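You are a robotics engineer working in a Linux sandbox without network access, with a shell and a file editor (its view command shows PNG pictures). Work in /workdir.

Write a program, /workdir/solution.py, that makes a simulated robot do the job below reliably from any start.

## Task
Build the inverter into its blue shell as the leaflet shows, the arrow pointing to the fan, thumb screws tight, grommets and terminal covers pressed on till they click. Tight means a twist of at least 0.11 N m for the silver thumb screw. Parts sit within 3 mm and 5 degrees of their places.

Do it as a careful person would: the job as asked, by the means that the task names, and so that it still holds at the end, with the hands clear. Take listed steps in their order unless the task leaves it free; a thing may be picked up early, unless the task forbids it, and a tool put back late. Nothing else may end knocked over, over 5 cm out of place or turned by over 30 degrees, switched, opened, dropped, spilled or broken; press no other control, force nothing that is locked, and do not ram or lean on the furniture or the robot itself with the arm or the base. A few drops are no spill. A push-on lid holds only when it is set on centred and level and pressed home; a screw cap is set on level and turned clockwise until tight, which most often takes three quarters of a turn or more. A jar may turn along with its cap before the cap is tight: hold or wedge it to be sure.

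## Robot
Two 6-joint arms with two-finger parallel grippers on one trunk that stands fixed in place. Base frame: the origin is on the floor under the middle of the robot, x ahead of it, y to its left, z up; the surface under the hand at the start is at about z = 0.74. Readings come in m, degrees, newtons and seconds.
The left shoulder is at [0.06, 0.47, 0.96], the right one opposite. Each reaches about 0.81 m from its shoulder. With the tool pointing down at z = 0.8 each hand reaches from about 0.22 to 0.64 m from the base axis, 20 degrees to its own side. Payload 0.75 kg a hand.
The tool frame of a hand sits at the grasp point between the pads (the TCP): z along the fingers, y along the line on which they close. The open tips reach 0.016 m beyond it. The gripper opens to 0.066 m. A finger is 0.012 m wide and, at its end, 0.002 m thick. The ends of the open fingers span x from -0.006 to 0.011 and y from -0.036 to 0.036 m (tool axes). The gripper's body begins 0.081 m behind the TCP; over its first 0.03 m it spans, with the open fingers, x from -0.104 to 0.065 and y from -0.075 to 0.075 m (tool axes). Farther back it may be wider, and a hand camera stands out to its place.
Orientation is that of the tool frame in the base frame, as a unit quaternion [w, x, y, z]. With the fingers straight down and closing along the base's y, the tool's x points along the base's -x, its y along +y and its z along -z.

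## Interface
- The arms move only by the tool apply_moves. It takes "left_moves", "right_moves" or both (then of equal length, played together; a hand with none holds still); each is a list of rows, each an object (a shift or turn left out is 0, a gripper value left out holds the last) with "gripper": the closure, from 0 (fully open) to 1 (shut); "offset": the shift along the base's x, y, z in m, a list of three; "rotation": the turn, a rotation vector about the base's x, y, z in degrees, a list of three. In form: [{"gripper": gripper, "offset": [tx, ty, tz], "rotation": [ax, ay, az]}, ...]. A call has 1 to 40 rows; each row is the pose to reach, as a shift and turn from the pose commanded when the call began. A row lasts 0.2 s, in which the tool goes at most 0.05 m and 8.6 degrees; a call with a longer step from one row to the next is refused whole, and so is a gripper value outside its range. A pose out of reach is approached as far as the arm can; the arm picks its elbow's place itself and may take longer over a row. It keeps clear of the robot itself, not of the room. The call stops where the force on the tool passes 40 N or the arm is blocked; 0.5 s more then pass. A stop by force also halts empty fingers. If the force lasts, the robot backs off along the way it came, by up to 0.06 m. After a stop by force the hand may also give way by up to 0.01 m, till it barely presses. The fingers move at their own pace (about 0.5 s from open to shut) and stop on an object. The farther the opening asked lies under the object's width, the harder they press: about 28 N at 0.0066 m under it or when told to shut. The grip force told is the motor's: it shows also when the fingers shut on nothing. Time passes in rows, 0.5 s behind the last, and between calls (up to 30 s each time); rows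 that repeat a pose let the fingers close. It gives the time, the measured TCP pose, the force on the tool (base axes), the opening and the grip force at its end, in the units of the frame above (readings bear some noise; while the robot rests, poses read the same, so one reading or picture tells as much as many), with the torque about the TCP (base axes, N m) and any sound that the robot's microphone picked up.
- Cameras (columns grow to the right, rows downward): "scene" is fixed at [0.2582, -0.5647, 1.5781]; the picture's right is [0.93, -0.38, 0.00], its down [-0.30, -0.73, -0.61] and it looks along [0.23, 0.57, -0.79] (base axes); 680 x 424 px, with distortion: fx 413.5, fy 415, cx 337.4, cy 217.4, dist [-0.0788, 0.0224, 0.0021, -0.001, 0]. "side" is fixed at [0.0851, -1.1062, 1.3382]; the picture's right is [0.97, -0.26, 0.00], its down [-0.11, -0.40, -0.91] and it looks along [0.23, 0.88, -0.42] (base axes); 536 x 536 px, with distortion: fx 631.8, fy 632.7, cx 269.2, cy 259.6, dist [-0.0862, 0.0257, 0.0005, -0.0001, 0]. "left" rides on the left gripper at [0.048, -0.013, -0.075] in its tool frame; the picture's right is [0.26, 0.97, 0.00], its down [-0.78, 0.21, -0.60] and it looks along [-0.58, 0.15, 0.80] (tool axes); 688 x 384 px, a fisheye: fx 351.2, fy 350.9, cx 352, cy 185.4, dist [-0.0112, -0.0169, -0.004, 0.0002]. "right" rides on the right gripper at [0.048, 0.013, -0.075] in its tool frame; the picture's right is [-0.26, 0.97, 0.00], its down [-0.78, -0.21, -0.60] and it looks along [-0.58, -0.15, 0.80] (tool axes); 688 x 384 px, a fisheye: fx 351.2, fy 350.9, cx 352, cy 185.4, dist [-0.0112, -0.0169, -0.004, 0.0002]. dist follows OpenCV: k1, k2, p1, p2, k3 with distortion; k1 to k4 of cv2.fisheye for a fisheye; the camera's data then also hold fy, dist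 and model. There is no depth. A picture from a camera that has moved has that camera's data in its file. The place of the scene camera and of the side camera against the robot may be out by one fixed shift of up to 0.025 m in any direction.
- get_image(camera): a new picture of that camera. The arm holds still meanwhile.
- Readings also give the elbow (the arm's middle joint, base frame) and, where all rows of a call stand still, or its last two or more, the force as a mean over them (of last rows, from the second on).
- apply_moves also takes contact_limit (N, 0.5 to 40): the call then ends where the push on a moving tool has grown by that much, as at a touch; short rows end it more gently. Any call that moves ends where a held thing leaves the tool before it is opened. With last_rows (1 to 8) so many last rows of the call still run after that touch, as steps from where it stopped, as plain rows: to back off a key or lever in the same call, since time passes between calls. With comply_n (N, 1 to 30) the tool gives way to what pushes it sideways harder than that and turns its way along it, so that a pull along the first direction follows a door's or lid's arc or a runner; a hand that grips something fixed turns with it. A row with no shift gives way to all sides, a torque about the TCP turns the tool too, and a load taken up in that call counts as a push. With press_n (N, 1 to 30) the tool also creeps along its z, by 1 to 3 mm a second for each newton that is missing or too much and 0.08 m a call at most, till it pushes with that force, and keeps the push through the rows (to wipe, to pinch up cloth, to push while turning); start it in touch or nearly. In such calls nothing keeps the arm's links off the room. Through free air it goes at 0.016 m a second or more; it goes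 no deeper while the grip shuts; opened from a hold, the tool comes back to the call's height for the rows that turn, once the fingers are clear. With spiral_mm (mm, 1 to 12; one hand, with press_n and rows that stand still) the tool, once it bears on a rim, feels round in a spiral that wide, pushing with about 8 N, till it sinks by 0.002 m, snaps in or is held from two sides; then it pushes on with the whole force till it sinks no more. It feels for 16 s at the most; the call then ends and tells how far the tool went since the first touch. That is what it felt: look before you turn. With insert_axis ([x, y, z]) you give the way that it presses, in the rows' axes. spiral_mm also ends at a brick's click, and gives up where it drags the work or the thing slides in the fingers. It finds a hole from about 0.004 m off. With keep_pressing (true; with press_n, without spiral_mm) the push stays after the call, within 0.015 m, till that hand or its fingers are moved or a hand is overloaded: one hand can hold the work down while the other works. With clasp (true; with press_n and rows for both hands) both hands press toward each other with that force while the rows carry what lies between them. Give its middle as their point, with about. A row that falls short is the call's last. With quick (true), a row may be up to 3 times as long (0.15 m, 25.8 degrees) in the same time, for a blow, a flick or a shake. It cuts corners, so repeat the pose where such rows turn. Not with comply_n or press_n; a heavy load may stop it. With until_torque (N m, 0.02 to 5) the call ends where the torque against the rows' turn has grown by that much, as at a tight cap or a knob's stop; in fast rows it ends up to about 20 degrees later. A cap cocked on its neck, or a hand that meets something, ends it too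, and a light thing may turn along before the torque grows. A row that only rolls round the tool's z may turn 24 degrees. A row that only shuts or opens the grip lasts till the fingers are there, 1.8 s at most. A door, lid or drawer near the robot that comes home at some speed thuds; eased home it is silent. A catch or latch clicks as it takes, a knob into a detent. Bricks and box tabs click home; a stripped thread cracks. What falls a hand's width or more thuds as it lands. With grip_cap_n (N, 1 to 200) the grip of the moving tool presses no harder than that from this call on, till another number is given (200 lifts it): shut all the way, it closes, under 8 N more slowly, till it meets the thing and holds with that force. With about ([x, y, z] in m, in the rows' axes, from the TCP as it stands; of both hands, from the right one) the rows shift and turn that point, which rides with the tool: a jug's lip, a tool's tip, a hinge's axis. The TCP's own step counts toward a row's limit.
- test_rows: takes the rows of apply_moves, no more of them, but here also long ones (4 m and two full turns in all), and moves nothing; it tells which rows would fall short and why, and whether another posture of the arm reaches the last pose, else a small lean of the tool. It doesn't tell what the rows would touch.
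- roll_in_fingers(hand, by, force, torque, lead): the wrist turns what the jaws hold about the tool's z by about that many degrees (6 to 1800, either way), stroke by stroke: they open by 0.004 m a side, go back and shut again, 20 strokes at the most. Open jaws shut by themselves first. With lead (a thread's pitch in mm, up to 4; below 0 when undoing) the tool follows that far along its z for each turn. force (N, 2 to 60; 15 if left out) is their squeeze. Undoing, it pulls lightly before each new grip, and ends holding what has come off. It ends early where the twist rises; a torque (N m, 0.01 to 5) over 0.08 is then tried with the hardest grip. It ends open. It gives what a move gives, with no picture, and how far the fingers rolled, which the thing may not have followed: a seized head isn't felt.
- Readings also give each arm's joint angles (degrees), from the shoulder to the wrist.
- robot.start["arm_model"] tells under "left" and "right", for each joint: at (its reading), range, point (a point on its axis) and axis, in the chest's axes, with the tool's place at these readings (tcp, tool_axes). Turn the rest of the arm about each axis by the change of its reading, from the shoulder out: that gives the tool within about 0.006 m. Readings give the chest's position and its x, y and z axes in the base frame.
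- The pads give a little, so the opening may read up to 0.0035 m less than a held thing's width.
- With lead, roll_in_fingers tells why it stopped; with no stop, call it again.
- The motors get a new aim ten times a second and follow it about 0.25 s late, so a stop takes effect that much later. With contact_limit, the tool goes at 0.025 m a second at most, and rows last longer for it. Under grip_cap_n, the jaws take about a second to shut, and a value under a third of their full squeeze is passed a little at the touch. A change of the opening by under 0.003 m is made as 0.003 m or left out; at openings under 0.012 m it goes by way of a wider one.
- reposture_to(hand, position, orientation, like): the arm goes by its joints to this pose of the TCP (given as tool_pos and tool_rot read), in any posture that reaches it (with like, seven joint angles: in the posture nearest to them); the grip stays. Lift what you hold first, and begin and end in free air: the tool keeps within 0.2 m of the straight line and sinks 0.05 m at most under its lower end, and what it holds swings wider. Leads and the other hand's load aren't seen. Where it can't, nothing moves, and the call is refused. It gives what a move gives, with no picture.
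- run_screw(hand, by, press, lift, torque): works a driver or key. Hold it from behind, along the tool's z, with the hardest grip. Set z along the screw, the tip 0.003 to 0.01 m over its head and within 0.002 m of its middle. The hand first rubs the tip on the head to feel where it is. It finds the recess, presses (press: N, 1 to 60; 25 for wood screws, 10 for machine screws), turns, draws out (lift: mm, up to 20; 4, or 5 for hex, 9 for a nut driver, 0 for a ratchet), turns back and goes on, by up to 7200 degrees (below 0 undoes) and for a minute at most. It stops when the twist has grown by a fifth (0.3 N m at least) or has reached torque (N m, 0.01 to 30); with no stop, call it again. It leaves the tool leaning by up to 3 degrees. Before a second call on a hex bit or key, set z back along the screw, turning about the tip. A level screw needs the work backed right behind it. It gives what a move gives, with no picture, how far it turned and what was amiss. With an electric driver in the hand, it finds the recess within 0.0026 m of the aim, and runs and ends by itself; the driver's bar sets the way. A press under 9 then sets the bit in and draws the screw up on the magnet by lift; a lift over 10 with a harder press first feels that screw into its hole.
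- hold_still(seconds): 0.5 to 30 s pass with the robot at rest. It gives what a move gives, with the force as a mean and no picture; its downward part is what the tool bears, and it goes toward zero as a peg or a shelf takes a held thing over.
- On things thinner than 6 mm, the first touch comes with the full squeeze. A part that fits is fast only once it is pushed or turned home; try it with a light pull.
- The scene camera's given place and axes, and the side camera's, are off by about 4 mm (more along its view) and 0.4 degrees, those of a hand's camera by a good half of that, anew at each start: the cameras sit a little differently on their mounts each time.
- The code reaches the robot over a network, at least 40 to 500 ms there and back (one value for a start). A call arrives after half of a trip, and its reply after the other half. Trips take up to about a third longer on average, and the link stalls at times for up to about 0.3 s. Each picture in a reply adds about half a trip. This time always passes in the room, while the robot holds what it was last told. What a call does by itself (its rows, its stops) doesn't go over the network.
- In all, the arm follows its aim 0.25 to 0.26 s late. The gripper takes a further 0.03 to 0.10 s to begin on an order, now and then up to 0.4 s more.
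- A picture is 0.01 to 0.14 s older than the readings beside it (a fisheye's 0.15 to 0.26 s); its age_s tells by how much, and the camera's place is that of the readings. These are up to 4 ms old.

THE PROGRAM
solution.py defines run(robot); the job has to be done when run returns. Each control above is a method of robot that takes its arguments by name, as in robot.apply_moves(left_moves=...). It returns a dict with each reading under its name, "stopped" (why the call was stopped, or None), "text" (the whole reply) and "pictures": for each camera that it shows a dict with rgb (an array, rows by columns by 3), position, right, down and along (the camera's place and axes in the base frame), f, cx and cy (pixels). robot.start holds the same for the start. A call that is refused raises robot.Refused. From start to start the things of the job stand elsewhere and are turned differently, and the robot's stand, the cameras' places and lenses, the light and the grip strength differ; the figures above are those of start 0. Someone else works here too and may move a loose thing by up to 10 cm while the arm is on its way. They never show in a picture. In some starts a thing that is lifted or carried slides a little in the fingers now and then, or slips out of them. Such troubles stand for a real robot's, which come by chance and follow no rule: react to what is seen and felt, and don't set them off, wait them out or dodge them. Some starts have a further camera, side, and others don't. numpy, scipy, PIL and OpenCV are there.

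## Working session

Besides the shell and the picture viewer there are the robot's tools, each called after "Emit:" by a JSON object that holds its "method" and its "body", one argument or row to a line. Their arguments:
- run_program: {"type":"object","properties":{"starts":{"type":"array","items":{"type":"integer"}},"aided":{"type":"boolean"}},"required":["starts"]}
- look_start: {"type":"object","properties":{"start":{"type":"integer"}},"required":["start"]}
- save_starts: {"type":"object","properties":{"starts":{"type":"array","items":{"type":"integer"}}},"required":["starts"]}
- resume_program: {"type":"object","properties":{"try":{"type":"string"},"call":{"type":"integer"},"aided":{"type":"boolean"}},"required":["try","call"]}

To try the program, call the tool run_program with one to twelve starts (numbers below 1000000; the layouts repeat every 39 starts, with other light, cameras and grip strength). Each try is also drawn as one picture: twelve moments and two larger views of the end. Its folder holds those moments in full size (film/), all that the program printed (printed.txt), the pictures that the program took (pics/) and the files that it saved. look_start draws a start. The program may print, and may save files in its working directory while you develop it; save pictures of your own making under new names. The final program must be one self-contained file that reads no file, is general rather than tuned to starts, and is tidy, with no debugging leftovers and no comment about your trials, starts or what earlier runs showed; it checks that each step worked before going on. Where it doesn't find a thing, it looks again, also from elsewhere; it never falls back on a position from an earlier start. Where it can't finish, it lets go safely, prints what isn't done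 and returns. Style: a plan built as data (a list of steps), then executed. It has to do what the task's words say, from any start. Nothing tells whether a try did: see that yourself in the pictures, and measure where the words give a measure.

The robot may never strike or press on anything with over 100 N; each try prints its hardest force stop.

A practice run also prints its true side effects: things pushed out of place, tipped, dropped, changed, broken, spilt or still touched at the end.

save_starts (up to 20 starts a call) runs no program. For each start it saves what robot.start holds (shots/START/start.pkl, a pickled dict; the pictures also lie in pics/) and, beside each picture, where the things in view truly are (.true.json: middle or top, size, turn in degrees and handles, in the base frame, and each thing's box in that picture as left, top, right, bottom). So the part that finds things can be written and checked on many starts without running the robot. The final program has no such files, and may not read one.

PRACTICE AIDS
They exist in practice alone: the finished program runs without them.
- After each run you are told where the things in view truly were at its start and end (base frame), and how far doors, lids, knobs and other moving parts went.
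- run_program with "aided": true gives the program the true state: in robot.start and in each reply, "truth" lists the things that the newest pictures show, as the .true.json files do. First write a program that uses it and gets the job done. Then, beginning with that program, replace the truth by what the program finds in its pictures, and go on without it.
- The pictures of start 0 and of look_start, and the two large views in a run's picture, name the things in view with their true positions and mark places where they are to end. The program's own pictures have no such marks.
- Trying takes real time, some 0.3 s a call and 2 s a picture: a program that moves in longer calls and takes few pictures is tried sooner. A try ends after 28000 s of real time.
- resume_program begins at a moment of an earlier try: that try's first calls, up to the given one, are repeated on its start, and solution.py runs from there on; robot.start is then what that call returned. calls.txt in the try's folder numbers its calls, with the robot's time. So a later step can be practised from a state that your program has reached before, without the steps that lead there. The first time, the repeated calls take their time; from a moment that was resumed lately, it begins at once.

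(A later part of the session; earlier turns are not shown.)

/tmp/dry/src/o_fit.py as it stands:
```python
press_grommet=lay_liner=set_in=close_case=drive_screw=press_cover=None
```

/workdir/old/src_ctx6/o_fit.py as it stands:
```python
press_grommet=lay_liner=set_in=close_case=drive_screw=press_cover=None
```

```bash
cd /workdir && ls && wc -l src/*.py && cat lg.sh && cat v/dryall.txt | tail -50
```

```text
__pycache__
build.py
dbg.py
dev.py
dr.sh
dry.py
ed.py
edg.py
exp
lay.py
lg.sh
m.py
mock.py
mont.py
old
pics
prof.py
r1.py
r2.py
r3.py
r4.py
r5.py
r6.py
runs
sc1.py
sc2.py
sc3.py
sc4.py
sc5.py
see.py
shots
solution.py
src
start0
t1.py
t2.py
t3.py
t4.py
t5.py
t6.py
t7.py
t8.py
t9.py
tab.py
tr.py
truthpose.py
v
zoom.py
   124 src/a_geom.py
   112 src/b_model.py
   124 src/c_view.py
    96 src/d_fit.py
   258 src/e_parts.py
    58 src/f_arm.py
   163 src/g_world.py
   249 src/h_arm.py
   181 src/i_cell.py
   142 src/j_find.py
   120 src/k_survey.py
   158 src/l_ways.py
   177 src/m_stance.py
   284 src/n_skill.py
   228 src/o_fit.py
    53 src/p_plan.py
    70 src/q_run.py
  2597 total
#!/bin/bash
# lg.sh RUN [from-pattern] [n]: compact log
grep -v "^ o\|^ s \|CHECKP\|plan$\|  match\|  fit\|  search\|inspect" runs/$1*/log.txt | awk -v p="${2:-surveyed}" '$0~p{f=1} f' | sed -E 's/ +/ /g; s/\[ /[/g; s/\. / /g; s/\.\]/]/g; s/ cpu=[0-9]+//; s/ q \[.*//; s/ < (carry_out|run|<module>).*//; s/: the force on the tool.*one//; s/\.0 t/ t/g' | cut -c1-${W:-200} | head -${3:-200}
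0 208 N=3338 29s worst=0.7 groL groL [sheL>0.47,0.04/-150 0.1,0.2] groR groL linL [sheL>0.47,0.06/-30 0.2,0.1] cirL theL fanR30 <dragL 0.43,0.06/-105 0.2,0.2> outR uppR30 [scrR>strip 0.4,1.1] scrR [scrR>strip 0.4,1.1] scrR [scrR>strip 0.8,1.1] scrL [scrR>strip 1.5,1.3] scrL [covR>0.38,-0.10 0.0,0.0] redL45 [covR>0.38,-0.10 0.1,0.1] blaL45
1 252 N=3315 45s worst=1.1 groL groL [sheL>0.42,0.08/-15 0.0,0.0] groL [groR>0.32,-0.02 0.0,0.0] groL linL cirL [padL>0.47,0.23 0.8,0.8] theL fanR20 <dragL 0.39,0.02/-105 0.1,0.1> outR20 uppR15 [scrR>0.54,-0.36 0.0,0.0] [scrR>strip 0.6,1.4] scrR [scrR>0.54,-0.36 0.0,0.0] [scrR>strip 0.6,1.4] scrR [scrL>0.51,0.02 0.1,1.0] [scrR>strip 0.7,1.4] scrL [scrL>0.51,0.02 0.1,1.0] [scrR>strip 0.7,1.4] scrL [covR>0.28,-0.20 0.0,0.0] redL45 [covR>0.28,-0.17 0.0,0.0] blaL35:0.5,1.1
2 252 N=4111 44s worst=0.8 groL [sheL>0.54,0.08/165 0.3,0.3] groL [sheL>0.52,0.08/-135 0.1,0.1] groL [scrL>0.61,0.41 0.0,0.0] [scrR>strip 0.4,1.0] [sheL>0.42,0.06/90 0.1,0.1] groR linL cirL theL fanR [scrR>strip 0.4,1.0] [covR>0.30,-0.17 0.0,0.0] <dragL 0.43,-0.04/105 0.4,0.4> outR20 uppR15 scrL scrR [scrL>0.36,0.13 0.0,0.0] [scrR>strip 0.6,1.1] scrR [scrL>0.36,0.13 0.0,0.0] [scrR>strip 0.6,1.9] scrL redR45 blaR45
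3 252 N=3112 37s worst=1.4 groL groR [sheR>0.42,0.04/90 0.4,0.4] groL:1.4,0.0 [groR>0.28,-0.02 0.0,0.0] groL linL cirL15 theL fanR [covR>0.28,-0.17 0.0,0.0] <dragL 0.44,-0.04/105 0.4,0.4> outR20:0.6,1.2 uppR15 [scrR>strip 0.9,1.1] scrR [scrR>0.61,-0.40 0.0,0.0] [scrR>strip 0.6,1.1] scrR [scrR>0.61,-0.40 0.1,0.1] [scrR>strip 0.6,1.9] scrL [scrL>0.36,0.13 0.1,0.1] [scrR>strip 0.6,1.9] scrL redR45 blaR45
4 252 N=3099 34s worst=1.8 groL groL [sheL>0.46,0.16/90 0.0,0.0] [groR>0.32,-0.02 0.1,0.1] groL [groL>0.57,0.25 0.4,0.3] groL linL [sheL>0.51,0.12/0 0.0,0.0] cirL theL fanR40 [scrR>0.36,-0.08 0.0,0.0] [scrR>strip 0.6,0.6] [scrR>strip 0.4,1.5] [covR>0.35,-0.12 0.0,0.0] <dragL 0.47,0.04/-105 0.3,0.2> outR10 uppR30 scrL scrR [scrL>0.54,0.27 0.1,0.1] [scrL>strip 0.6,0.6] scrL:0.0,1.8 [scrR*>0.40,-0.15 0.9,0.5] [scrR>0.33,-0.19 0.0,0.0] [scrL>strip 1.3,0.6] [scrL>strip 0.0,0.0] scrR:0.0,1.6 redL35:0.4,1.0 blaL45
5 252 N=3112 35s worst=0.8 groL groL [sheL>0.48,0.08/-150 0.1,0.1] groL [covR>0.28,-0.12 0.0,0.0] [sheL>0.43,0.06/90 0.1,0.1] groR linL cirL15 [padL>0.32,0.25 0.6,0.8] theL fanR [scrR>0.61,-0.36 0.0,0.0] <dragL 0.43,-0.04/105 0.4,0.4> outR20 uppR15 [scrR>strip 0.6,1.1] scrR [scrR>strip 0.7,1.1] scrR [scrR>0.61,-0.36 0.3,0.1] [scrR>strip 0.6,2.0] scrL TROUBLE there is no way to bring the thumb screw 
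   0.332,0.098 ax-96 [0.  0.2][inf inf] | 0.440,0.067 ax0 [ 0. inf][0.1 inf] held [inf inf]
6 252 N=3147 36s worst=1.2 [scrL>strip 0.8,0.6] groL groL [groL>0.32,0.33 0.1,0.1] groL [groL>0.38,-0.02 1.0,0.3] [sheL>0.48,0.08/-15 0.0,0.0] groL:1.2,0.0 linL cirL theL fanR30 [scrR>0.44,-0.33 0.1,0.1] <dragL 0.42,0.08/-90 0.2,0.2> outR10 uppR30 scrL [scrR>strip 0.8,1.0] scrL [scrL>0.33,-0.08 0.1,0.1] [scrR>strip 0.6,1.0] scrR [scrL*>0.26,-0.05 0.0,0.0] [scrR*>0.30,-0.12 0.0,0.0] [scrR*>0.30,-0.12 0.0,0.0] [scrR*>0.30,-0.12 0.0,0.0] [scrR*>0.30,-0.12 0.0,0.0] TROUBLE there is no way to bring the thumb screw 
   0.295,-0.120 ax-90 [0.4 0. ][0.4 0. ] | 0.458,-0.021 ax0 [inf inf][inf inf] held [0.4 0. ]
7 266 N=4196 155s worst=0.6 groR groL [sheR>0.38,-0.06/75 0.0,0.0] [groL>0.40,0.40 0.1,0.1] groL [groR>0.50,-0.15 0.3,0.3] groR linL cirL30 [padL>0.28,0.25 0.5,0.6] theL30 fanR <dragR 0.39,-0.06/105 0.1,0.1> outR20 uppR [scrR>0.61,-0.40 0.0,0.0] [scrR>strip 0.6,0.9] scrR [scrL>0.30,0.20 0.1,0.0] [scrR>strip 0.9,0.9] scrR [scrL>0.33,0.20 0.2,0.1] [scrR>strip 1.3,0.9] scrR [scrR*>0.23,-0.19 0.2,0.2] [scrR*>0.23,-0.19 0.2,0.2] [scrR*>0.23,-0.19 0.2,0.2] [scrR*>0.23,-0.19 0.2,0.2] [scrR*>0.23,-0.19 0.2,0.2] TROUBLE there is no way to bring the thumb screw 
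   0.225,-0.190 ax60 [inf  0.][inf inf] | 0.400,0.047 ax0 [ 0. inf][ 0. inf] held [inf inf]
8 266 N=3112 59s worst=1.1 [scrR>0.61,-0.40 3.8,0.1] groR groL [sheL>0.47,0.10/15 0.1,0.1] groL groL linL [sheL>0.43,0.00/-75 0.2,0.1] cirL15 theL15 fanR40:1.0,1.1 outR uppR15 [scrR>strip 0.6,0.8] scrR [scrR>0.61,-0.40 0.0,0.0] [scrR>strip 0.6,1.9] scrL [scrR>0.61,-0.40 0.0,0.0] [scrR>strip 0.6,1.9] scrL [scrL>0.26,-0.05 0.0,0.0] [scrR>strip 0.9,0.8] scrR:0.0,1.1 <dragL 0.47,0.04/0 0.5,0.5> redR45 blaR45
9 293 N=4900 61s worst=1.1 [scrR>0.61,-0.40 0.0,0.0] groR groL [groR>0.57,-0.32 0.1,0.1] groR [sheR>0.41,0.00/75 1.2,0.1] [groR>0.50,-0.15 0.4,0.1] groR linL cirL15 theL15 fanR <dragL 0.39,-0.04/105 0.2,0.2> outR20 uppR [scrR>strip 0.6,0.9] scrR [scrR>strip 0.9,0.9] scrR [scrR>strip 2.3,0.9] [scrR>strip 0.0,0.0] scrL [scrR*>0.30,-0.19 0.0,0.0] [scrR>0.61,-0.40 0.0,0.0] [scrR>strip 0.6,0.9] [scrR>strip 0.0,0.0] scrL redR35:0.6,1.1 blaR45
10 293 N=2797 34s worst=1.2 groL:0.0,1.1 [sheL>0.55,0.08/120 0.7,0.4] [groR>0.38,0.03 0.1,0.1] groL [groR>0.38,-0.15 0.1,0.1] [sheL>0.51,0.02/90 0.2,0.4] groR [groR>0.38,-0.15 0.1,0.1] [scrR>strip 0.4,0.9] [sheR>0.57,-0.08/15 0.3,0.6] groR [sheR>0.51,0.04/90 0.6,0.7] linL [sheL>0.55,0.10/60 0.1,0.2] [sheL>0.55,0.08/0 0.7,0.1] cirL30 [padL>0.50,0.40 0.8,0.8] theL15 fanR40 [covR>0.38,-0.15 0.0,0.0] <dragL 0.51,-0.06/-90 0.9,1.1> outR10 uppR30 scrR [scrR>strip 0.6,0.6] scrR:0.0,1.1 <dragL 0.55,0.10/0 1.3,1.1> [scrR>strip 2.5,1.0] scrL:1.2,0.0 [scrL>0.44,0.23 0.0,0.0] [scrL>strip 0.6,0.6] scrL:1.2,0.2 redR45 blaR45
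11 293 N=3112 42s worst=0.9 groL [sheL>0.48,0.06/-135 0.1,0.1] groL [sheL>0.46,0.10/0 0.1,0.1] groL [groR>0.35,0.00 0.0,0.0] groL linL cirL theL fanR30 <dragL 0.42,0.02/-90 0.2,0.1> outR10 uppR15 [scrR>0.58,-0.40 0.0,0.0] [scrR>strip 0.6,0.8] scrR [scrR>0.58,-0.40 0.1,0.1] [scrR>strip 0.6,0.8] scrR [scrR>0.61,-0.40 0.1,0.1] [scrR>strip 0.6,0.8] [scrR>strip 0.0,0.0] scrL [scrL*>0.26,-0.05 0.0,0.0] [scrR>0.61,-0.40 0.0,0.0] [scrR>strip 0.6,0.8] [scrR>strip 0.0,0.0] scrL [covR>0.35,-0.15 0.0,0.0] redL45 [covR>0.35,-0.15 0.0,0.0] blaL45
12 293 N=4524 65s worst=1.5 [scrL>0.33,0.16 0.0,0.0] [scrL>0.23,0.13 0.1,0.1] groR groR [groL>0.40,0.40 0.3,0.3] groL [sheR>0.38,-0.02/105 0.1,0.1] [groR>0.57,-0.40 0.7,0.3] groR linL cirL30:0.3,1.5 [padL>0.28,0.25 0.6,0.8] theL15 fanR20 outR20 uppR [scrR>strip 1.0,0.9] scrR [scrL>0.33,-0.15 0.4,0.4] [scrR>strip 0.8,0.9] scrR [scrL>0.23,-0.05 0.0,0.0] [scrR>0.61,-0.40 0.0,0.0] [scrR>strip 0.6,0.9] [scrR>strip 0.0,0.0] scrL [scrL>0.23,-0.05 0.0,0.0] [scrR>0.61,-0.40 0.0,0.0] [scrR>strip 0.6,0.9] [scrR>strip 0.0,0.0] scrL redR35:0.4,1.1 blaR45
13 293 N=3258 38s worst=0.7 groL [sheL>0.55,0.10/-30 0.1,0.1] groL [groL>0.32,0.00 0.0,0.0] [sheL>0.50,0.12/90 0.1,0.2] groL groL linL [sheL>0.51,0.12/0 0.0,0.0] cirL theL fanR40 [scrR>0.58,-0.36 0.1,0.1] [scrR>0.44,-0.08 0.0,0.0] [scrR>strip 0.4,1.0] <dragL 0.46,0.04/-90 0.3,0.2> outR10 uppR30 scrR [scrR>strip 0.6,1.3] scrL [scrL>0.54,0.23 0.0,0.0] [scrL>strip 0.7,0.6] scrL <dragL 0.51,0.16/30 0.4,0.3> [scrR>0.54,-0.36 0.0,0.0] [scrR>strip 0.6,0.6] scrL redR45 blaR45
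14 293 N=3133 49s worst=0.9 groR groL [sheR>0.48,-0.08/-105 0.1,0.1] groR [sheR>0.46,0.00/-60 0.1,0.1] [groL>0.40,0.40 0.1,0.1] groL linL15 [sheL>0.46,0.06/90 0.9,1.1] cirL15 [padL>0.60,0.40 2.9,1.1] theL15 fanR10 [scrR>0.61,-0.40 0.0,0.0] <dragL 0.43,-0.06/105 0.4,0.4> outR20 uppR [scrR>strip 0.6,1.1] scrR [scrR>strip 1.0,1.1] scrR [scrR>strip 1.5,2.0] scrL [scrL*>0.36,0.16 1.1,0.6] [scrL>0.36,0.13 0.0,0.0] [scrR>strip 0.6,2.0] scrL redR45 blaR45
15 293 N=3182 40s worst=1.5 groL groR [sheL>0.39,0.02/75 0.1,0.2] groL groL linL cirL15 [padL>0.30,0.20 0.6,0.8] theL fanR [scrR>0.47,-0.15 0.0,0.0] <dragL 0.41,0.00/105 0.2,0.2> outR30:0.3,1.5 uppR15 [scrR>strip 0.9,0.7] scrR [scrR>strip 0.4,1.3] scrR [scrR>0.61,-0.40 0.0,0.0] [scrR>strip 0.6,0.9] scrL [scrR>0.61,-0.40 0.0,0.0] [scrR>strip 0.6,0.9] scrL redR45 blaR45
16 293 N=3182 51s worst=1.1 [covR>0.23,-0.20 0.0,0.0] groL [groR>0.57,-0.40 0.1,0.1] groR [sheR>0.37,0.00/90 0.2,0.4] [groL>0.40,0.40 0.1,0.1] groL [groR>0.57,-0.40 0.3,0.3] groR linL cirL15 [padL>0.60,0.40 0.8,1.1] theL15 fanR <dragL 0.39,-0.04/105 0.2,0.2> outR20 uppR [scrR>0.61,-0.40 0.0,0.0] [scrR>strip 0.6,0.9] scrR [scrR>0.61,-0.40 0.0,0.0] [scrR>strip 0.6,0.9] scrR [scrL>0.33,0.20 0.0,0.0] [scrR>strip 1.3,0.9] [scrR>strip 0.0,0.0] scrL [scrL*>0.51,0.06 1.0,0.6] [scrL>0.33,0.20 0.1,0.1] [scrR>strip 1.3,0.9] [scrR>strip 0.0,0.0] scrL redR45 blaR35:0.4,1.1
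17 293 N=2797 12s worst=0.2 [sheL>0.57,0.10/150 0.5,0.3] groL [groR>0.38,0.03 0.1,0.1] groL [scrR>0.58,-0.40 0.1,0.1] [sheL>0.54,-0.02/90 0.6,0.6] [groR>0.52,-0.30 0.4,0.6] groR TROUBLE there is no way to bring the grommet 
   0.434,-0.043 ax-60 [0.3 0.1][inf inf] | 0.601,-0.090 ax0 [inf 0.3][inf inf] held [inf inf]
18 293 N=3182 38s worst=1.1 groR groL [sheL>0.46,0.02/-135 0.1,0.1] groR [sheL>0.44,0.02/90 0.6,0.3] groR linL cirL30 theL15 fanR <dragL 0.42,-0.02/105 0.2,0.2> outR30 uppR15 [scrR>strip 0.4,1.3] scrR [scrR>strip 0.4,1.3] scrR [scrR>0.61,-0.40 0.0,0.0] [scrR>strip 0.6,0.9] scrL [scrR>0.61,-0.40 0.0,0.0] [scrR>strip 0.6,0.9] scrL redR35:0.5,1.1 blaR45
19 293 N=3192 38s worst=0.8 groL groL [groL>0.52,0.25 0.1,0.1] groL [groL>0.52,0.25 0.2,0.1] groL linL cirL15 [padL>0.32,0.33 0.8,0.8] theL fanR10 <dragL 0.44,0.06/-165 0.1,0.1> outR10 [sheR>0.30,-0.25 0.0,0.0] uppR30 [scrL>0.47,0.23 0.1,0.0] [scrL>strip 0.6,0.7] scrL [scrR>0.54,-0.33 0.0,0.0] [scrR>strip 0.6,0.8] scrR <dragL 0.39,0.16/105 0.3,0.2> [scrL>strip 0.7,1.1] scrL [scrR>0.54,-0.33 0.0,0.0] [scrR>strip 0.6,0.7] scrL redR45 blaR45
20 293 N=3182 45s worst=1.0 [scrR>0.58,-0.36 1.8,0.4] [scrL>strip 0.4,1.2] groR groL groR [sheR>0.42,0.00/0 0.0,0.0] [groL>0.42,0.40 0.4,0.1] groL linL cirL15 theL fanR <dragR 0.41,-0.10/-30 0.1,0.1> outR uppR scrR [scrR>strip 0.6,0.7] scrR [scrL>0.47,0.09 0.0,0.0] [scrR>strip 0.7,0.7] scrR [scrL*>0.33,0.09 0.0,0.0] [scrL>0.47,0.09 0.0,0.0] [scrR>strip 0.7,0.7] scrR TROUBLE there is no way to bring the red cover 
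   0.297,-0.222 ax0 [2.3 0. ][inf  0.] | 0.283,-0.058 ax150 [0. 0.][0. 0.] held [2.24 0.  ]
21 293 N=3192 52s worst=0.7 [scrL*>0.33,-0.01 0.8,0.2] groL groL [groL>0.32,0.33 0.1,0.1] groL [groL>0.32,0.33 0.1,0.1] groL linL [sheL>0.45,0.06/-15 0.0,0.0] cirL theL fanR20 [scrR>strip 0.4,1.4] <dragL 0.42,0.08/-120 0.5,0.1> outR10 uppR30 scrL [scrL>0.61,0.41 0.0,0.0] [scrL>strip 0.6,0.9] scrL [scrL>0.58,0.34 0.5,0.1] [scrL>strip 0.6,0.9] scrL [scrL*>0.26,-0.08 0.2,0.2] [scrR>0.54,-0.33 0.0,0.0] [scrR>strip 0.6,0.8] scrR redL45 [covR>0.28,-0.15 0.2,0.0] blaL45
22 293 N=3112 40s worst=1.8 groL groL [sheL>0.46,0.10/0 0.1,0.1] groL [groL>0.30,0.23 0.2,0.1] groL linL cirL theL15 fanR30 <dragL 0.42,0.00/-90 0.2,0.1> outR10 uppR15 [scrR>strip 0.7,0.8] scrR [scrR>strip 0.8,0.8] scrR [scrR>0.51,-0.40 0.0,0.0] [scrR>strip 0.6,0.8] [scrR>strip 0.0,0.0] scrL [scrR>0.51,-0.40 0.0,0.0] [scrR>strip 0.6,0.8] [scrR>strip 0.0,0.0] scrL redL45:1.8,0.9 [covR>0.35,-0.15 0.0,0.0] blaL45
23 293 N=3182 43s worst=0.7 groL groR [sheR>0.47,-0.10/-15 0.1,0.1] groR [groL>0.30,0.00 0.1,0.1] groR [sheR>0.43,0.02/90 0.2,0.1] linL cirL15 [padL>0.50,0.38 0.5,0.6] theL15 fanR <dragL 0.45,-0.04/105 0.4,0.4> outR30 uppR15 [scrR>strip 0.4,1.1] scrR [scrR>0.58,-0.33 0.0,0.0] [scrR>strip 0.6,0.7] scrL [scrL>0.54,0.41 0.0,0.0] [scrL>strip 0.6,0.7] scrR [scrL>0.54,0.41 0.0,0.0] [scrL>strip 0.6,0.8] scrL redR45 blaR45
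24 293 N=3315 54s worst=1.6 [covR>0.25,-0.12 0.0,0.0] groL groL [scrR>0.58,-0.36 0.0,0.0] [scrR>0.58,-0.29 0.0,0.0] [sheL>0.38,0.00/105 0.5,0.1] [groL>0.42,0.18 0.1,0.1] groL [groL>0.42,0.18 0.3,0.3] groL linL cirL30 theL15 fanR10 outR30:1.6,0.9 uppR15 [scrR>strip 0.6,1.4] scrR [scrR>strip 0.6,1.4] scrR [scrL>0.30,-0.12 0.1,0.2] [scrR>strip 0.9,1.4] scrL [scrL>0.30,-0.12 2.3,0.2] [scrR>strip 0.9,1.4] scrL redR45 blaR55
25 293 N=3099 36s worst=0.7 groL groL [groL>0.32,0.30 0.1,0.1] groL [sheL>0.47,0.14/90 0.0,0.0] [groL>0.57,0.25 1.0,0.6] groL linL [sheL>0.51,0.12/0 0.0,0.0] cirL theL fanR40 [scrR>0.58,-0.33 0.1,0.0] [covR>0.32,-0.07 0.4,0.4] <dragL 0.46,0.04/-90 0.3,0.2> outR10 uppR30 [scrL>strip 0.4,0.9] scrL [scrR>strip 0.6,1.5] scrL [scrL>strip 2.6,0.9] [scrL>strip 0.0,0.0] scrR [scrL*>0.33,-0.12 0.4,0.2] [scrR*>0.36,-0.15 0.0,0.0] [scrR*>0.36,-0.15 0.0,0.0] [scrR*>0.36,-0.15 0.0,0.0] [scrR*>0.36,-0.15 0.0,0.0] TROUBLE there is no way to bring the thumb screw 
   0.365,-0.155 ax-30 [1.1 0. ][1.4 0. ] | 0.498,-0.061 ax0 [inf inf][inf inf] held [1.36 0.  ]
26 293 N=3147 44s worst=0.7 [scrL*>0.26,-0.05 0.2,0.2] groL groL groL [scrL*>0.26,0.09 1.1,0.6] [sheL>0.46,0.04/0 0.0,0.0] groR linL cirL15 theL fanR10 <dragL 0.42,0.08/-90 0.5,0.4> outR10 uppR30 [scrR>strip 1.0,1.0] scrL [scrR>0.54,-0.33 0.0,0.0] [scrR>strip 0.6,1.0] scrL [scrR>0.54,-0.33 0.0,0.0] [scrR>strip 0.6,1.0] scrR <dragL 0.48,0.18/30 0.2,0.2> [scrL>0.36,-0.05 0.1,0.2] [scrR>strip 0.6,0.6] scrL redR45 blaR45
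27 293 N=4196 66s worst=0.8 [groL>0.35,0.38 0.1,0.1] groL [groR>0.57,-0.40 0.1,0.1] groR [groR>0.57,-0.40 0.3,0.3] groR [sheR>0.36,-0.06/-90 0.1,0.0] [groR>0.50,-0.15 0.5,0.3] groR linL cirL15 theL15 fanR20 outR20 uppR [scrR>0.61,-0.40 0.0,0.0] [scrR>strip 0.6,1.4] scrR [scrR>0.61,-0.40 0.0,0.0] [scrR>strip 0.6,1.4] scrR [scrL>0.30,0.20 0.0,0.0] [scrR>strip 0.9,1.4] scrR [scrL>0.30,0.20 0.0,0.0] [scrR>strip 0.9,1.4] [scrR>strip 0.0,0.0] scrL <dragR 0.42,-0.08/-30 0.2,0.2> TROUBLE there is no way to bring the red cover 
   0.335,-0.252 ax0 [inf  0.][inf  0.] | 0.293,-0.038 ax150 [0. 0.][0. 0.] held [2.36 0.  ]
28 293 N=3315 64s worst=1.6 [scrL>0.58,0.41 0.5,0.4] groR groL groL [sheL>0.38,0.00/105 0.4,0.1] [groL>0.35,0.18 0.4,0.3] groL linL cirL15 theL15 fanR10 outR30:1.6,0.9 uppR15 [scrR>strip 1.8,1.4] scrR [scrL>0.30,-0.12 0.1,0.2] [scrR>strip 0.9,1.4] scrR [scrL>0.30,-0.12 0.1,0.4] [scrR>0.54,-0.36 0.0,0.0] [scrR>strip 0.6,1.4] scrL [scrR*>0.26,-0.15 0.2,0.2] [scrR>0.54,-0.36 0.0,0.0] [scrR>strip 0.6,1.4] scrL redR45 blaR45
29 293 N=3099 25s worst=0.4 [covR>0.50,-0.02 0.1,0.1] groL groL [sheL>0.55,0.14/-135 0.1,0.1] groL [sheL>0.50,0.10/0 0.1,0.2] groL linL cirL [padL>0.38,0.33 2.1,0.8] theL fanR30 [covR>0.32,-0.10 0.1,0.1] TROUBLE there is no way to bring the outlet end 
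   0.570,-0.176 ax0 [inf 0.1][inf 0.1] | 0.612,0.100 ax0 [inf inf][inf inf] held [ inf 0.12]
30 293 N=3468 44s worst=1.2 groR groR [groR>0.62,-0.40 0.8,0.3] groR [sheR>0.41,-0.08/-90 0.0,0.0] [groL>0.28,-0.20 1.4,0.9] groR linL15:1.1,1.2 cirL30:0.3,1.2 theL30 fanR20 outR20 uppR [scrR>strip 0.6,0.7] scrR [scrL>0.30,0.20 0.0,0.1] [scrR>strip 0.9,0.7] scrR <dragR 0.47,-0.12/-30 0.2,0.2> [scrL>0.36,0.13 0.5,0.6] [scrR>strip 0.7,0.6] scrR [scrL*>0.30,0.13 0.0,0.0] [scrR>strip 0.5,1.3] scrR redR35 blaR35
31 293 N=3112 53s worst=1.8 [covR>0.30,-0.17 0.6,0.4] groR groL [sheL>0.41,0.06/90 1.3,0.3] groL:1.8,0.0 [groR>0.38,-0.17 0.3,0.3] groR linL cirL theL fanR [scrR>0.58,-0.40 0.5,0.1] <dragL 0.43,-0.04/105 0.4,0.4> outR20 uppR15 [scrR>strip 0.6,1.1] scrR [scrR>strip 0.9,1.1] scrR [scrL>0.36,0.13 0.0,0.0] [scrR>strip 0.6,1.9] scrL [scrR*>0.26,-0.01 0.0,0.0] [scrR>0.61,-0.40 0.0,0.0] [scrR>strip 0.6,1.9] scrL redR45 blaR45
32 293 N=5444 54s worst=1.8 [scrR*>0.30,0.16 0.8,0.6] groR [sheR>0.46,0.00/-120 0.1,0.1] groR [groL>0.45,0.40 0.3,0.1] groL [sheL>0.47,0.06/0 0.2,0.2] [groR>0.28,0.13 0.3,0.3] groL linL [sheL>0.44,0.04/90 0.1,0.0] cirL15 theL15 fanR <dragL 0.45,-0.04/105 0.4,0.4> outR20:0.1,1.8 uppR15 [scrR>strip 1.1,0.7] scrR [scrR>0.61,-0.40 0.1,0.0] [scrR>strip 0.6,0.7] scrR [scrL>0.36,0.13 0.0,0.0] [scrR>strip 0.6,1.1] scrL [scrR>0.54,-0.40 1.4,0.4] [scrR>strip 0.6,1.1] scrL redR45 blaR55:1.7,0.4
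33 293 N=3315 55s worst=1.1 groL groL [sheL>0.46,0.08/-30 0.4,0.1] groL [groR>0.32,-0.02 0.0,0.0] groL linL cirL [padL>0.52,0.20 1.5,1.1] theL fanR30 [scrR>strip 0.6,0.6] <dragL 0.41,0.06/-105 0.1,0.1> outR10 uppR30 scrL [scrR>strip 1.0,0.9] scrR [scrR>0.54,-0.36 0.5,0.0] [scrR>strip 0.6,0.9] scrL [scrL>0.33,0.20 0.0,0.0] [scrR>strip 1.3,0.9] scrR [covR>0.28,-0.12 0.0,0.0] redL35:0.4,1.1 [covR>0.28,-0.12 0.1,0.1] blaL35:0.4,1.0
34 293 N=3084 33s worst=2.7 groL [sheL>0.50,0.02/-90 0.1,0.1] groR [scrL>strip 0.4,1.1] [sheL>0.51,0.10/15 0.3,0.5] groL [groR>0.32,-0.02 0.6,0.3] groL linL cirL15 theL fanR30 <dragL 0.46,0.00/-90 0.7,0.4> outR uppR30 scrR [scrR>strip 0.4,0.9] scrR [scrR>strip 0.4,0.9] [scrR>strip 0.0,0.0] scrL <dragL 0.53,0.02/-15 0.6,0.6> [scrL>0.33,0.20 0.0,0.0] [scrR>strip 1.3,0.7] scrL redR45 blaR55:2.7,0.6
35 293 N=3112 58s worst=0.9 [scrL*>0.30,0.20 0.6,0.9] [scrR*>0.26,-0.05 0.7,0.5] groR groL [scrL>0.26,-0.01 0.0,0.0] [sheL>0.46,0.10/0 0.1,0.1] groL [groR>0.35,0.00 0.3,0.3] groL linL cirL [padL>0.32,0.28 0.6,0.8] theL fanR30 <dragL 0.43,0.00/-90 0.2,0.1> outR10 uppR15 [scrR>0.61,-0.40 0.0,0.0] [scrR>strip 0.6,0.8] scrR [scrR>0.61,-0.40 0.0,0.0] [scrR>strip 0.6,0.8] scrR [scrR>0.61,-0.40 0.0,0.0] [scrR>strip 0.6,0.8] [scrR>strip 0.0,0.0] scrL [scrL>0.30,0.20 0.0,0.0] [scrR>strip 0.9,0.8] [scrR>strip 0.0,0.0] scrL [covR>0.35,-0.15 0.0,0.0] redL45 blaL45
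36 293 N=3147 48s worst=0.9 [scrL>0.30,-0.15 0.4,0.4] groL groL groL [sheL>0.45,0.12/105 0.0,0.0] [groL>0.55,0.25 0.3,0.3] groL linL [sheL>0.48,0.10/0 0.1,0.1] cirL [padL>0.38,0.38 0.5,0.8] theL fanR30 [scrR>0.51,-0.33 0.0,0.0] <dragL 0.45,0.06/-90 0.2,0.2> outR10 uppR30 [scrL>strip 1.0,0.6] scrL [scrR>strip 0.6,1.5] scrL [scrR>strip 2.9,1.0] scrR <dragL 0.48,0.18/30 0.6,0.2> [scrL>strip 1.0,0.6] scrL redR45 blaR45
37 293 N=3230 38s worst=2.3 groL groL [sheL>0.47,0.16/-90 0.0,0.0] groL groL:1.2,0.0 linL [sheL>0.51,0.12/0 0.0,0.0] cirL [padL>0.45,0.28 0.6,0.6] theL fanR40 <dragL 0.46,0.12/-90 0.3,0.2> outR20:0.2,1.1 [sheR>0.35,-0.15 0.0,0.0] uppL30:2.3,0.3 [scrR>strip 0.7,0.9] scrL [scrL>strip 1.1,0.9] scrL <dragL 0.51,0.20/75 0.2,0.2> [scrR>0.40,-0.12 0.0,0.0] [scrL>strip 0.6,0.6] scrL [scrL*>0.36,-0.08 3.8,0.5] [scrR>strip 0.6,0.6] scrL redR45 blaR45
38 293 N=3112 43s worst=1.2 groR groL [sheR>0.47,-0.02/150 0.7,0.5] groR [groL>0.30,-0.15 0.3,0.3] groR [sheL>0.42,0.06/90 0.3,0.3] linL cirL theL fanR [covR>0.28,-0.15 0.0,0.0] <dragL 0.44,-0.04/105 0.4,0.4> outR20:0.6,1.2 uppR15 [scrR>strip 1.1,1.1] scrR [scrR>strip 1.3,1.1] scrR [scrL*>0.40,0.16 0.2,0.2] [scrL>0.36,0.13 0.0,0.0] [scrR>strip 0.6,2.0] scrL [scrR*>0.33,-0.15 0.2,0.2] [scrR>0.61,-0.40 0.0,0.0] [scrR>strip 0.6,2.0] scrL redR45 blaR45
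```

```bash
cd /workdir && cat src/o_fit.py
```

```text
# ---------------------------------------------------------------- building parts in

LINER_LEAN = shift(y=-0.034) @ turn(X, 6) @ shift(y=0.034)  # leaves room for a finger between the liner and the wall
GRIP_PUSH, POKE_PUSH = 25, 60  # N, as asked for; a part slips in the fingers beyond the first
DEEP_TWIRL = turn(X, 180) @ shift(z=-0.0105)  # the tool's pose on a screw's seat, the fingertips just clear of the lid
HEAD = shift(z=0.01) @ turn(X, 180)
STROKE, LAST_STROKE = 280, 100  # degrees
TIGHT = 0.115  # N m


def set_in(berth):
    berth.insert()
    berth.let_go()


def check_fit(berth):
    """A part that does not sit right counts as loose again."""
    berth.confirm()
    if not berth.home:
        berth.thing.seat = None
        raise Trouble("the %s does not sit right" % berth.thing.name)


def lay_liner(berth):
    berth.lean = LINER_LEAN
    berth.approach()
    berth.enter(berth.entry.heights[0])
    berth.arm.glide(berth.goal(0), pace=0.003, free=False)
    berth.rub(1, 0.002)
    berth.let_go(5)


def check_liner(berth):
    berth.cell.look_at(berth.thing.middle, 0.2, berth.thing)
    berth.confirm()
    berth.thing.watched = False


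def check_lid(berth):
    check_fit(berth)
    for thing in berth.cell.riders(berth.cell.one(BOARD)):
        thing.watched = False


# ---- push fits

@contextmanager
def steadied(berth, T, gap):
    """Have the other hand hold the case by its fins if a push from the tool pose T would slide it. Yields how to brace it."""
    cell, helper, case = berth.cell, berth.arm.partner, berth.cell.one(LOWER)
    if berth.axis[2] > 0.9:
        yield lambda force: None
        return
    scenery = cell.scenery() + [(shape, T) for shape, _ in hand(gap)]
    costs = reach_costs(cell, FIN_GRASPS, case.pose)[cell.arms.index(helper)] + [crowding(g, case.pose, scenery) for g in FIN_GRASPS]
    if np.isinf(costs.min()):
        raise Trouble("the %s hand cannot hold the case" % helper.side)
    grasp = FIN_GRASPS[costs.argmin()]
    close_in(cell, Leg(case, helper, grasp, case.pose, None, None))
    try:
        hold = helper.lead(helper.q, 0)
        yield lambda force: helper.play([hold + helper.yielding(0.8 * force * berth.axis - min(force, 10) * Z, PINCH)] * 2)
    finally:
        helper.relax()
        helper.grip(grasp.opening)
        helper.draw_back(0.04)


def press(berth, home, point, most, brace, highest=np.inf):
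    """Push a point of the tool towards where it is in the pose `home`, harder and harder, until the part clicks.

    Tells whether it got below the height `highest`; if a light push does not do that, no harder one is tried.
    """
    arm, axis = berth.arm, berth.axis

    def height():
        return axis @ (apply(arm.tool.pose, point) - apply(home, point))

    def push(force, rows):
        aim = arm.lead(arm.reach(pose(height() * axis) @ home), 0) + arm.yielding(-force * axis, point)
        arm.play(aim + arm.tremor(pose(point), 0.5 * MM, rows))

    arm.clicked = arm.partner.clicked = False
    with suppress(Stopped):
        for force in (8, *range(15, most + 1, 5)):
            brace(force)
            push(force, 4)
            entered = height() < highest
            if arm.clicked or arm.partner.clicked or (force > 8 and not entered) or norm(arm.force) > 35:
                break
        for share in (0.5, 0):
            push(share * force, 0)
            brace(share * force)
    berth.clicked = arm.clicked or arm.partner.clicked
    return berth.clicked or height() < highest


def push_on(berth):
    """Line a part up, and push it on as far as the grip can."""
    mouth = berth.entry.heights[0]
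    berth.approach()
    with steadied(berth, berth.goal(0), berth.opening) as brace:
        for _ in range(2):
            berth.work_in(mouth - 0.0034)
            if press(berth, berth.goal(0), berth.lead[:3, 3], GRIP_PUSH, brace, mouth - MM):
                berth.release()
                break
            berth.back_out()
        else:
            raise Trouble("the %s does not go in" % berth.thing.name)
    berth.arm.draw_back(0.035)


def poke(berth):
    """Press on a part's end with the shut fingertips."""
    cell, thing = berth.cell, berth.thing
    places, ways = thing.kind.alike(berth.place), thing.kind.pokes
    costs = reach_costs(cell, ways, berth.host.pose @ places)
    costs[:, 1 - cell.arms.index(berth.arm)] += 1 if berth.axis[2] > 0.9 else np.inf
    for k, side, way in np.argwhere(costs < costs.min() + 3):
        costs[k, side, way] += crowding(ways[way], berth.host.pose @ places[k], cell.scenery([thing]), 0.02 * berth.axis)
    k, side, way = np.unravel_index(costs.argmin(), costs.shape)
    arm, home = cell.arms[side], places[k] @ ways[way].T
    spot = inv(ways[way].T) @ shift(z=thing.kind.shape.high[2])

    def goal(short):
        return pose((berth.off[2] + short) * berth.axis) @ berth.host.pose @ home

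    berth.arm, arm.busy = arm, True
    cell.travel(arm, goal(0.012) @ shift(z=-0.02), 0)
    with steadied(berth, goal(0), 0) as brace:
        sight(cell, arm, thing)
        arm.glide(goal(0.006), pace=0.012)
        cell.observe(arm, thing)
        arm.settle(goal(0) @ spot, spot, (1, 1, 1.2, 3, 3, 9), SHORT, tries=5)
        arm.advance(spot, SHORT + MM)
        press(berth, berth.host.pose @ home, spot[:3, 3], POKE_PUSH, brace)
        arm.glide(pose(0.015 * berth.axis) @ arm.tool.pose, pace=0.006, free=False)
    thing.loosen(doubt([0, 0, 4], 0))
    arm.unload()
    arm.draw_back(0.03)
    arm.grip(30)


def press_home(berth):
    """A part is home once it has clicked, or if the hardest push has left it in its place."""
    if not berth.clicked:
        poke(berth)
    if berth.clicked:
        berth.thing.put(berth.host, berth.place, doubt(0.3, [1, 1, 0]))
    berth.confirm()
    if not (berth.clicked or berth.home):
        raise Trouble("the %s has not clicked" % berth.thing.name)


# ---- screws

def wind(arm, angle, press):
    """Turn what the fingers hold clockwise, pressing down. Returns the twists that are felt on the way."""
    start, twists = arm.lead(arm.q, 0) + arm.yielding(-press * Z, PINCH), []
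    arm.play([start])
    for turned in (angle / 2, angle):
        arm.play([start + arm.clockwise * turned] * 5)
        twists.append(arm.moment[2])
    return twists


def take_head(berth, angle):
    """Wind the open hand back for a stroke, centre it on the screw and shut it."""
    arm, case = berth.arm, berth.cell.one(LOWER)
    arm.play([np.r_[arm.aim[:5], -arm.chain.sense * angle / 2]] * 2)
    case.loosen(carried(inv(case.pose) @ berth.thing.pose, doubt([1.5, 1.5, 0], [0, 0, 2])))
    berth.thing.loosen(doubt([0, 0, 0.5], 0))
    for _ in range(2):
        if berth.thing in berth.cell.observe(arm, berth.thing).fits:
            break
        arm.play([arm.aim + 25 * arm.clockwise] * 2)
    else:
        raise Trouble("the thumb screw is not to be seen in its hole")
    seat = berth.host.pose @ berth.place @ shift(*berth.off[:2])
    goal = seat @ turn(Z, heading((inv(seat) @ arm.tool.pose)[:3, 0])) @ DEEP_TWIRL
    arm.settle(goal @ HEAD, HEAD, (0.6, 0.6, 0.6, 1.2, 1.2, 10), tries=6)
    arm.grip(0)
    if not holds(arm, TWIRL):
        raise Trouble("the fingers did not shut on the thumb screw")
    return angle / 2 - arm.chain.sense * arm.q[5]


def start_screw(berth):
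    """Put a screw into its post and give it a first turn."""
    arm = berth.arm
    berth.place = berth.place @ turn(Z, STROKE / 2 + arm.chain.sense * arm.reach(berth.goal(0))[5])
    berth.insert(0.0045)
    wind(arm, STROKE, 6)
    berth.release()


def tighten(berth):
    """Turn a screw, stroke by stroke, until it has stood a firm twist for a whole stroke and more."""
    arm, twists = berth.arm, [0] * 4

    def over(height):
        return berth.host.pose @ berth.place @ turn(Z, -STROKE / 2) @ DEEP_TWIRL @ shift(z=-height)

    def tight():
        return sorted(twists[-4:])[1] > TIGHT

    if gap_between(over(0), arm.tool.pose)[0] > 0.012:
        berth.cell.travel(arm, over(0.035), TWIRL.opening)
        sight(berth.cell, arm, berth.thing)
        arm.glide(over(0.003), pace=0.006)
    try:
        for _ in range(20):
            angle = take_head(berth, STROKE if max(twists[-2:]) < TIGHT else LAST_STROKE)
            with suppress(Stopped):
                twists += wind(arm, angle, 2)
            arm.relax()
            arm.grip(TWIRL.opening)
            if tight():
                break
    finally:
        arm.grip(TWIRL.opening)
        arm.draw_back(0.035)
    berth.confirm()
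    if not (tight() and berth.home):
        raise Trouble("the thumb screw is not tight")
```

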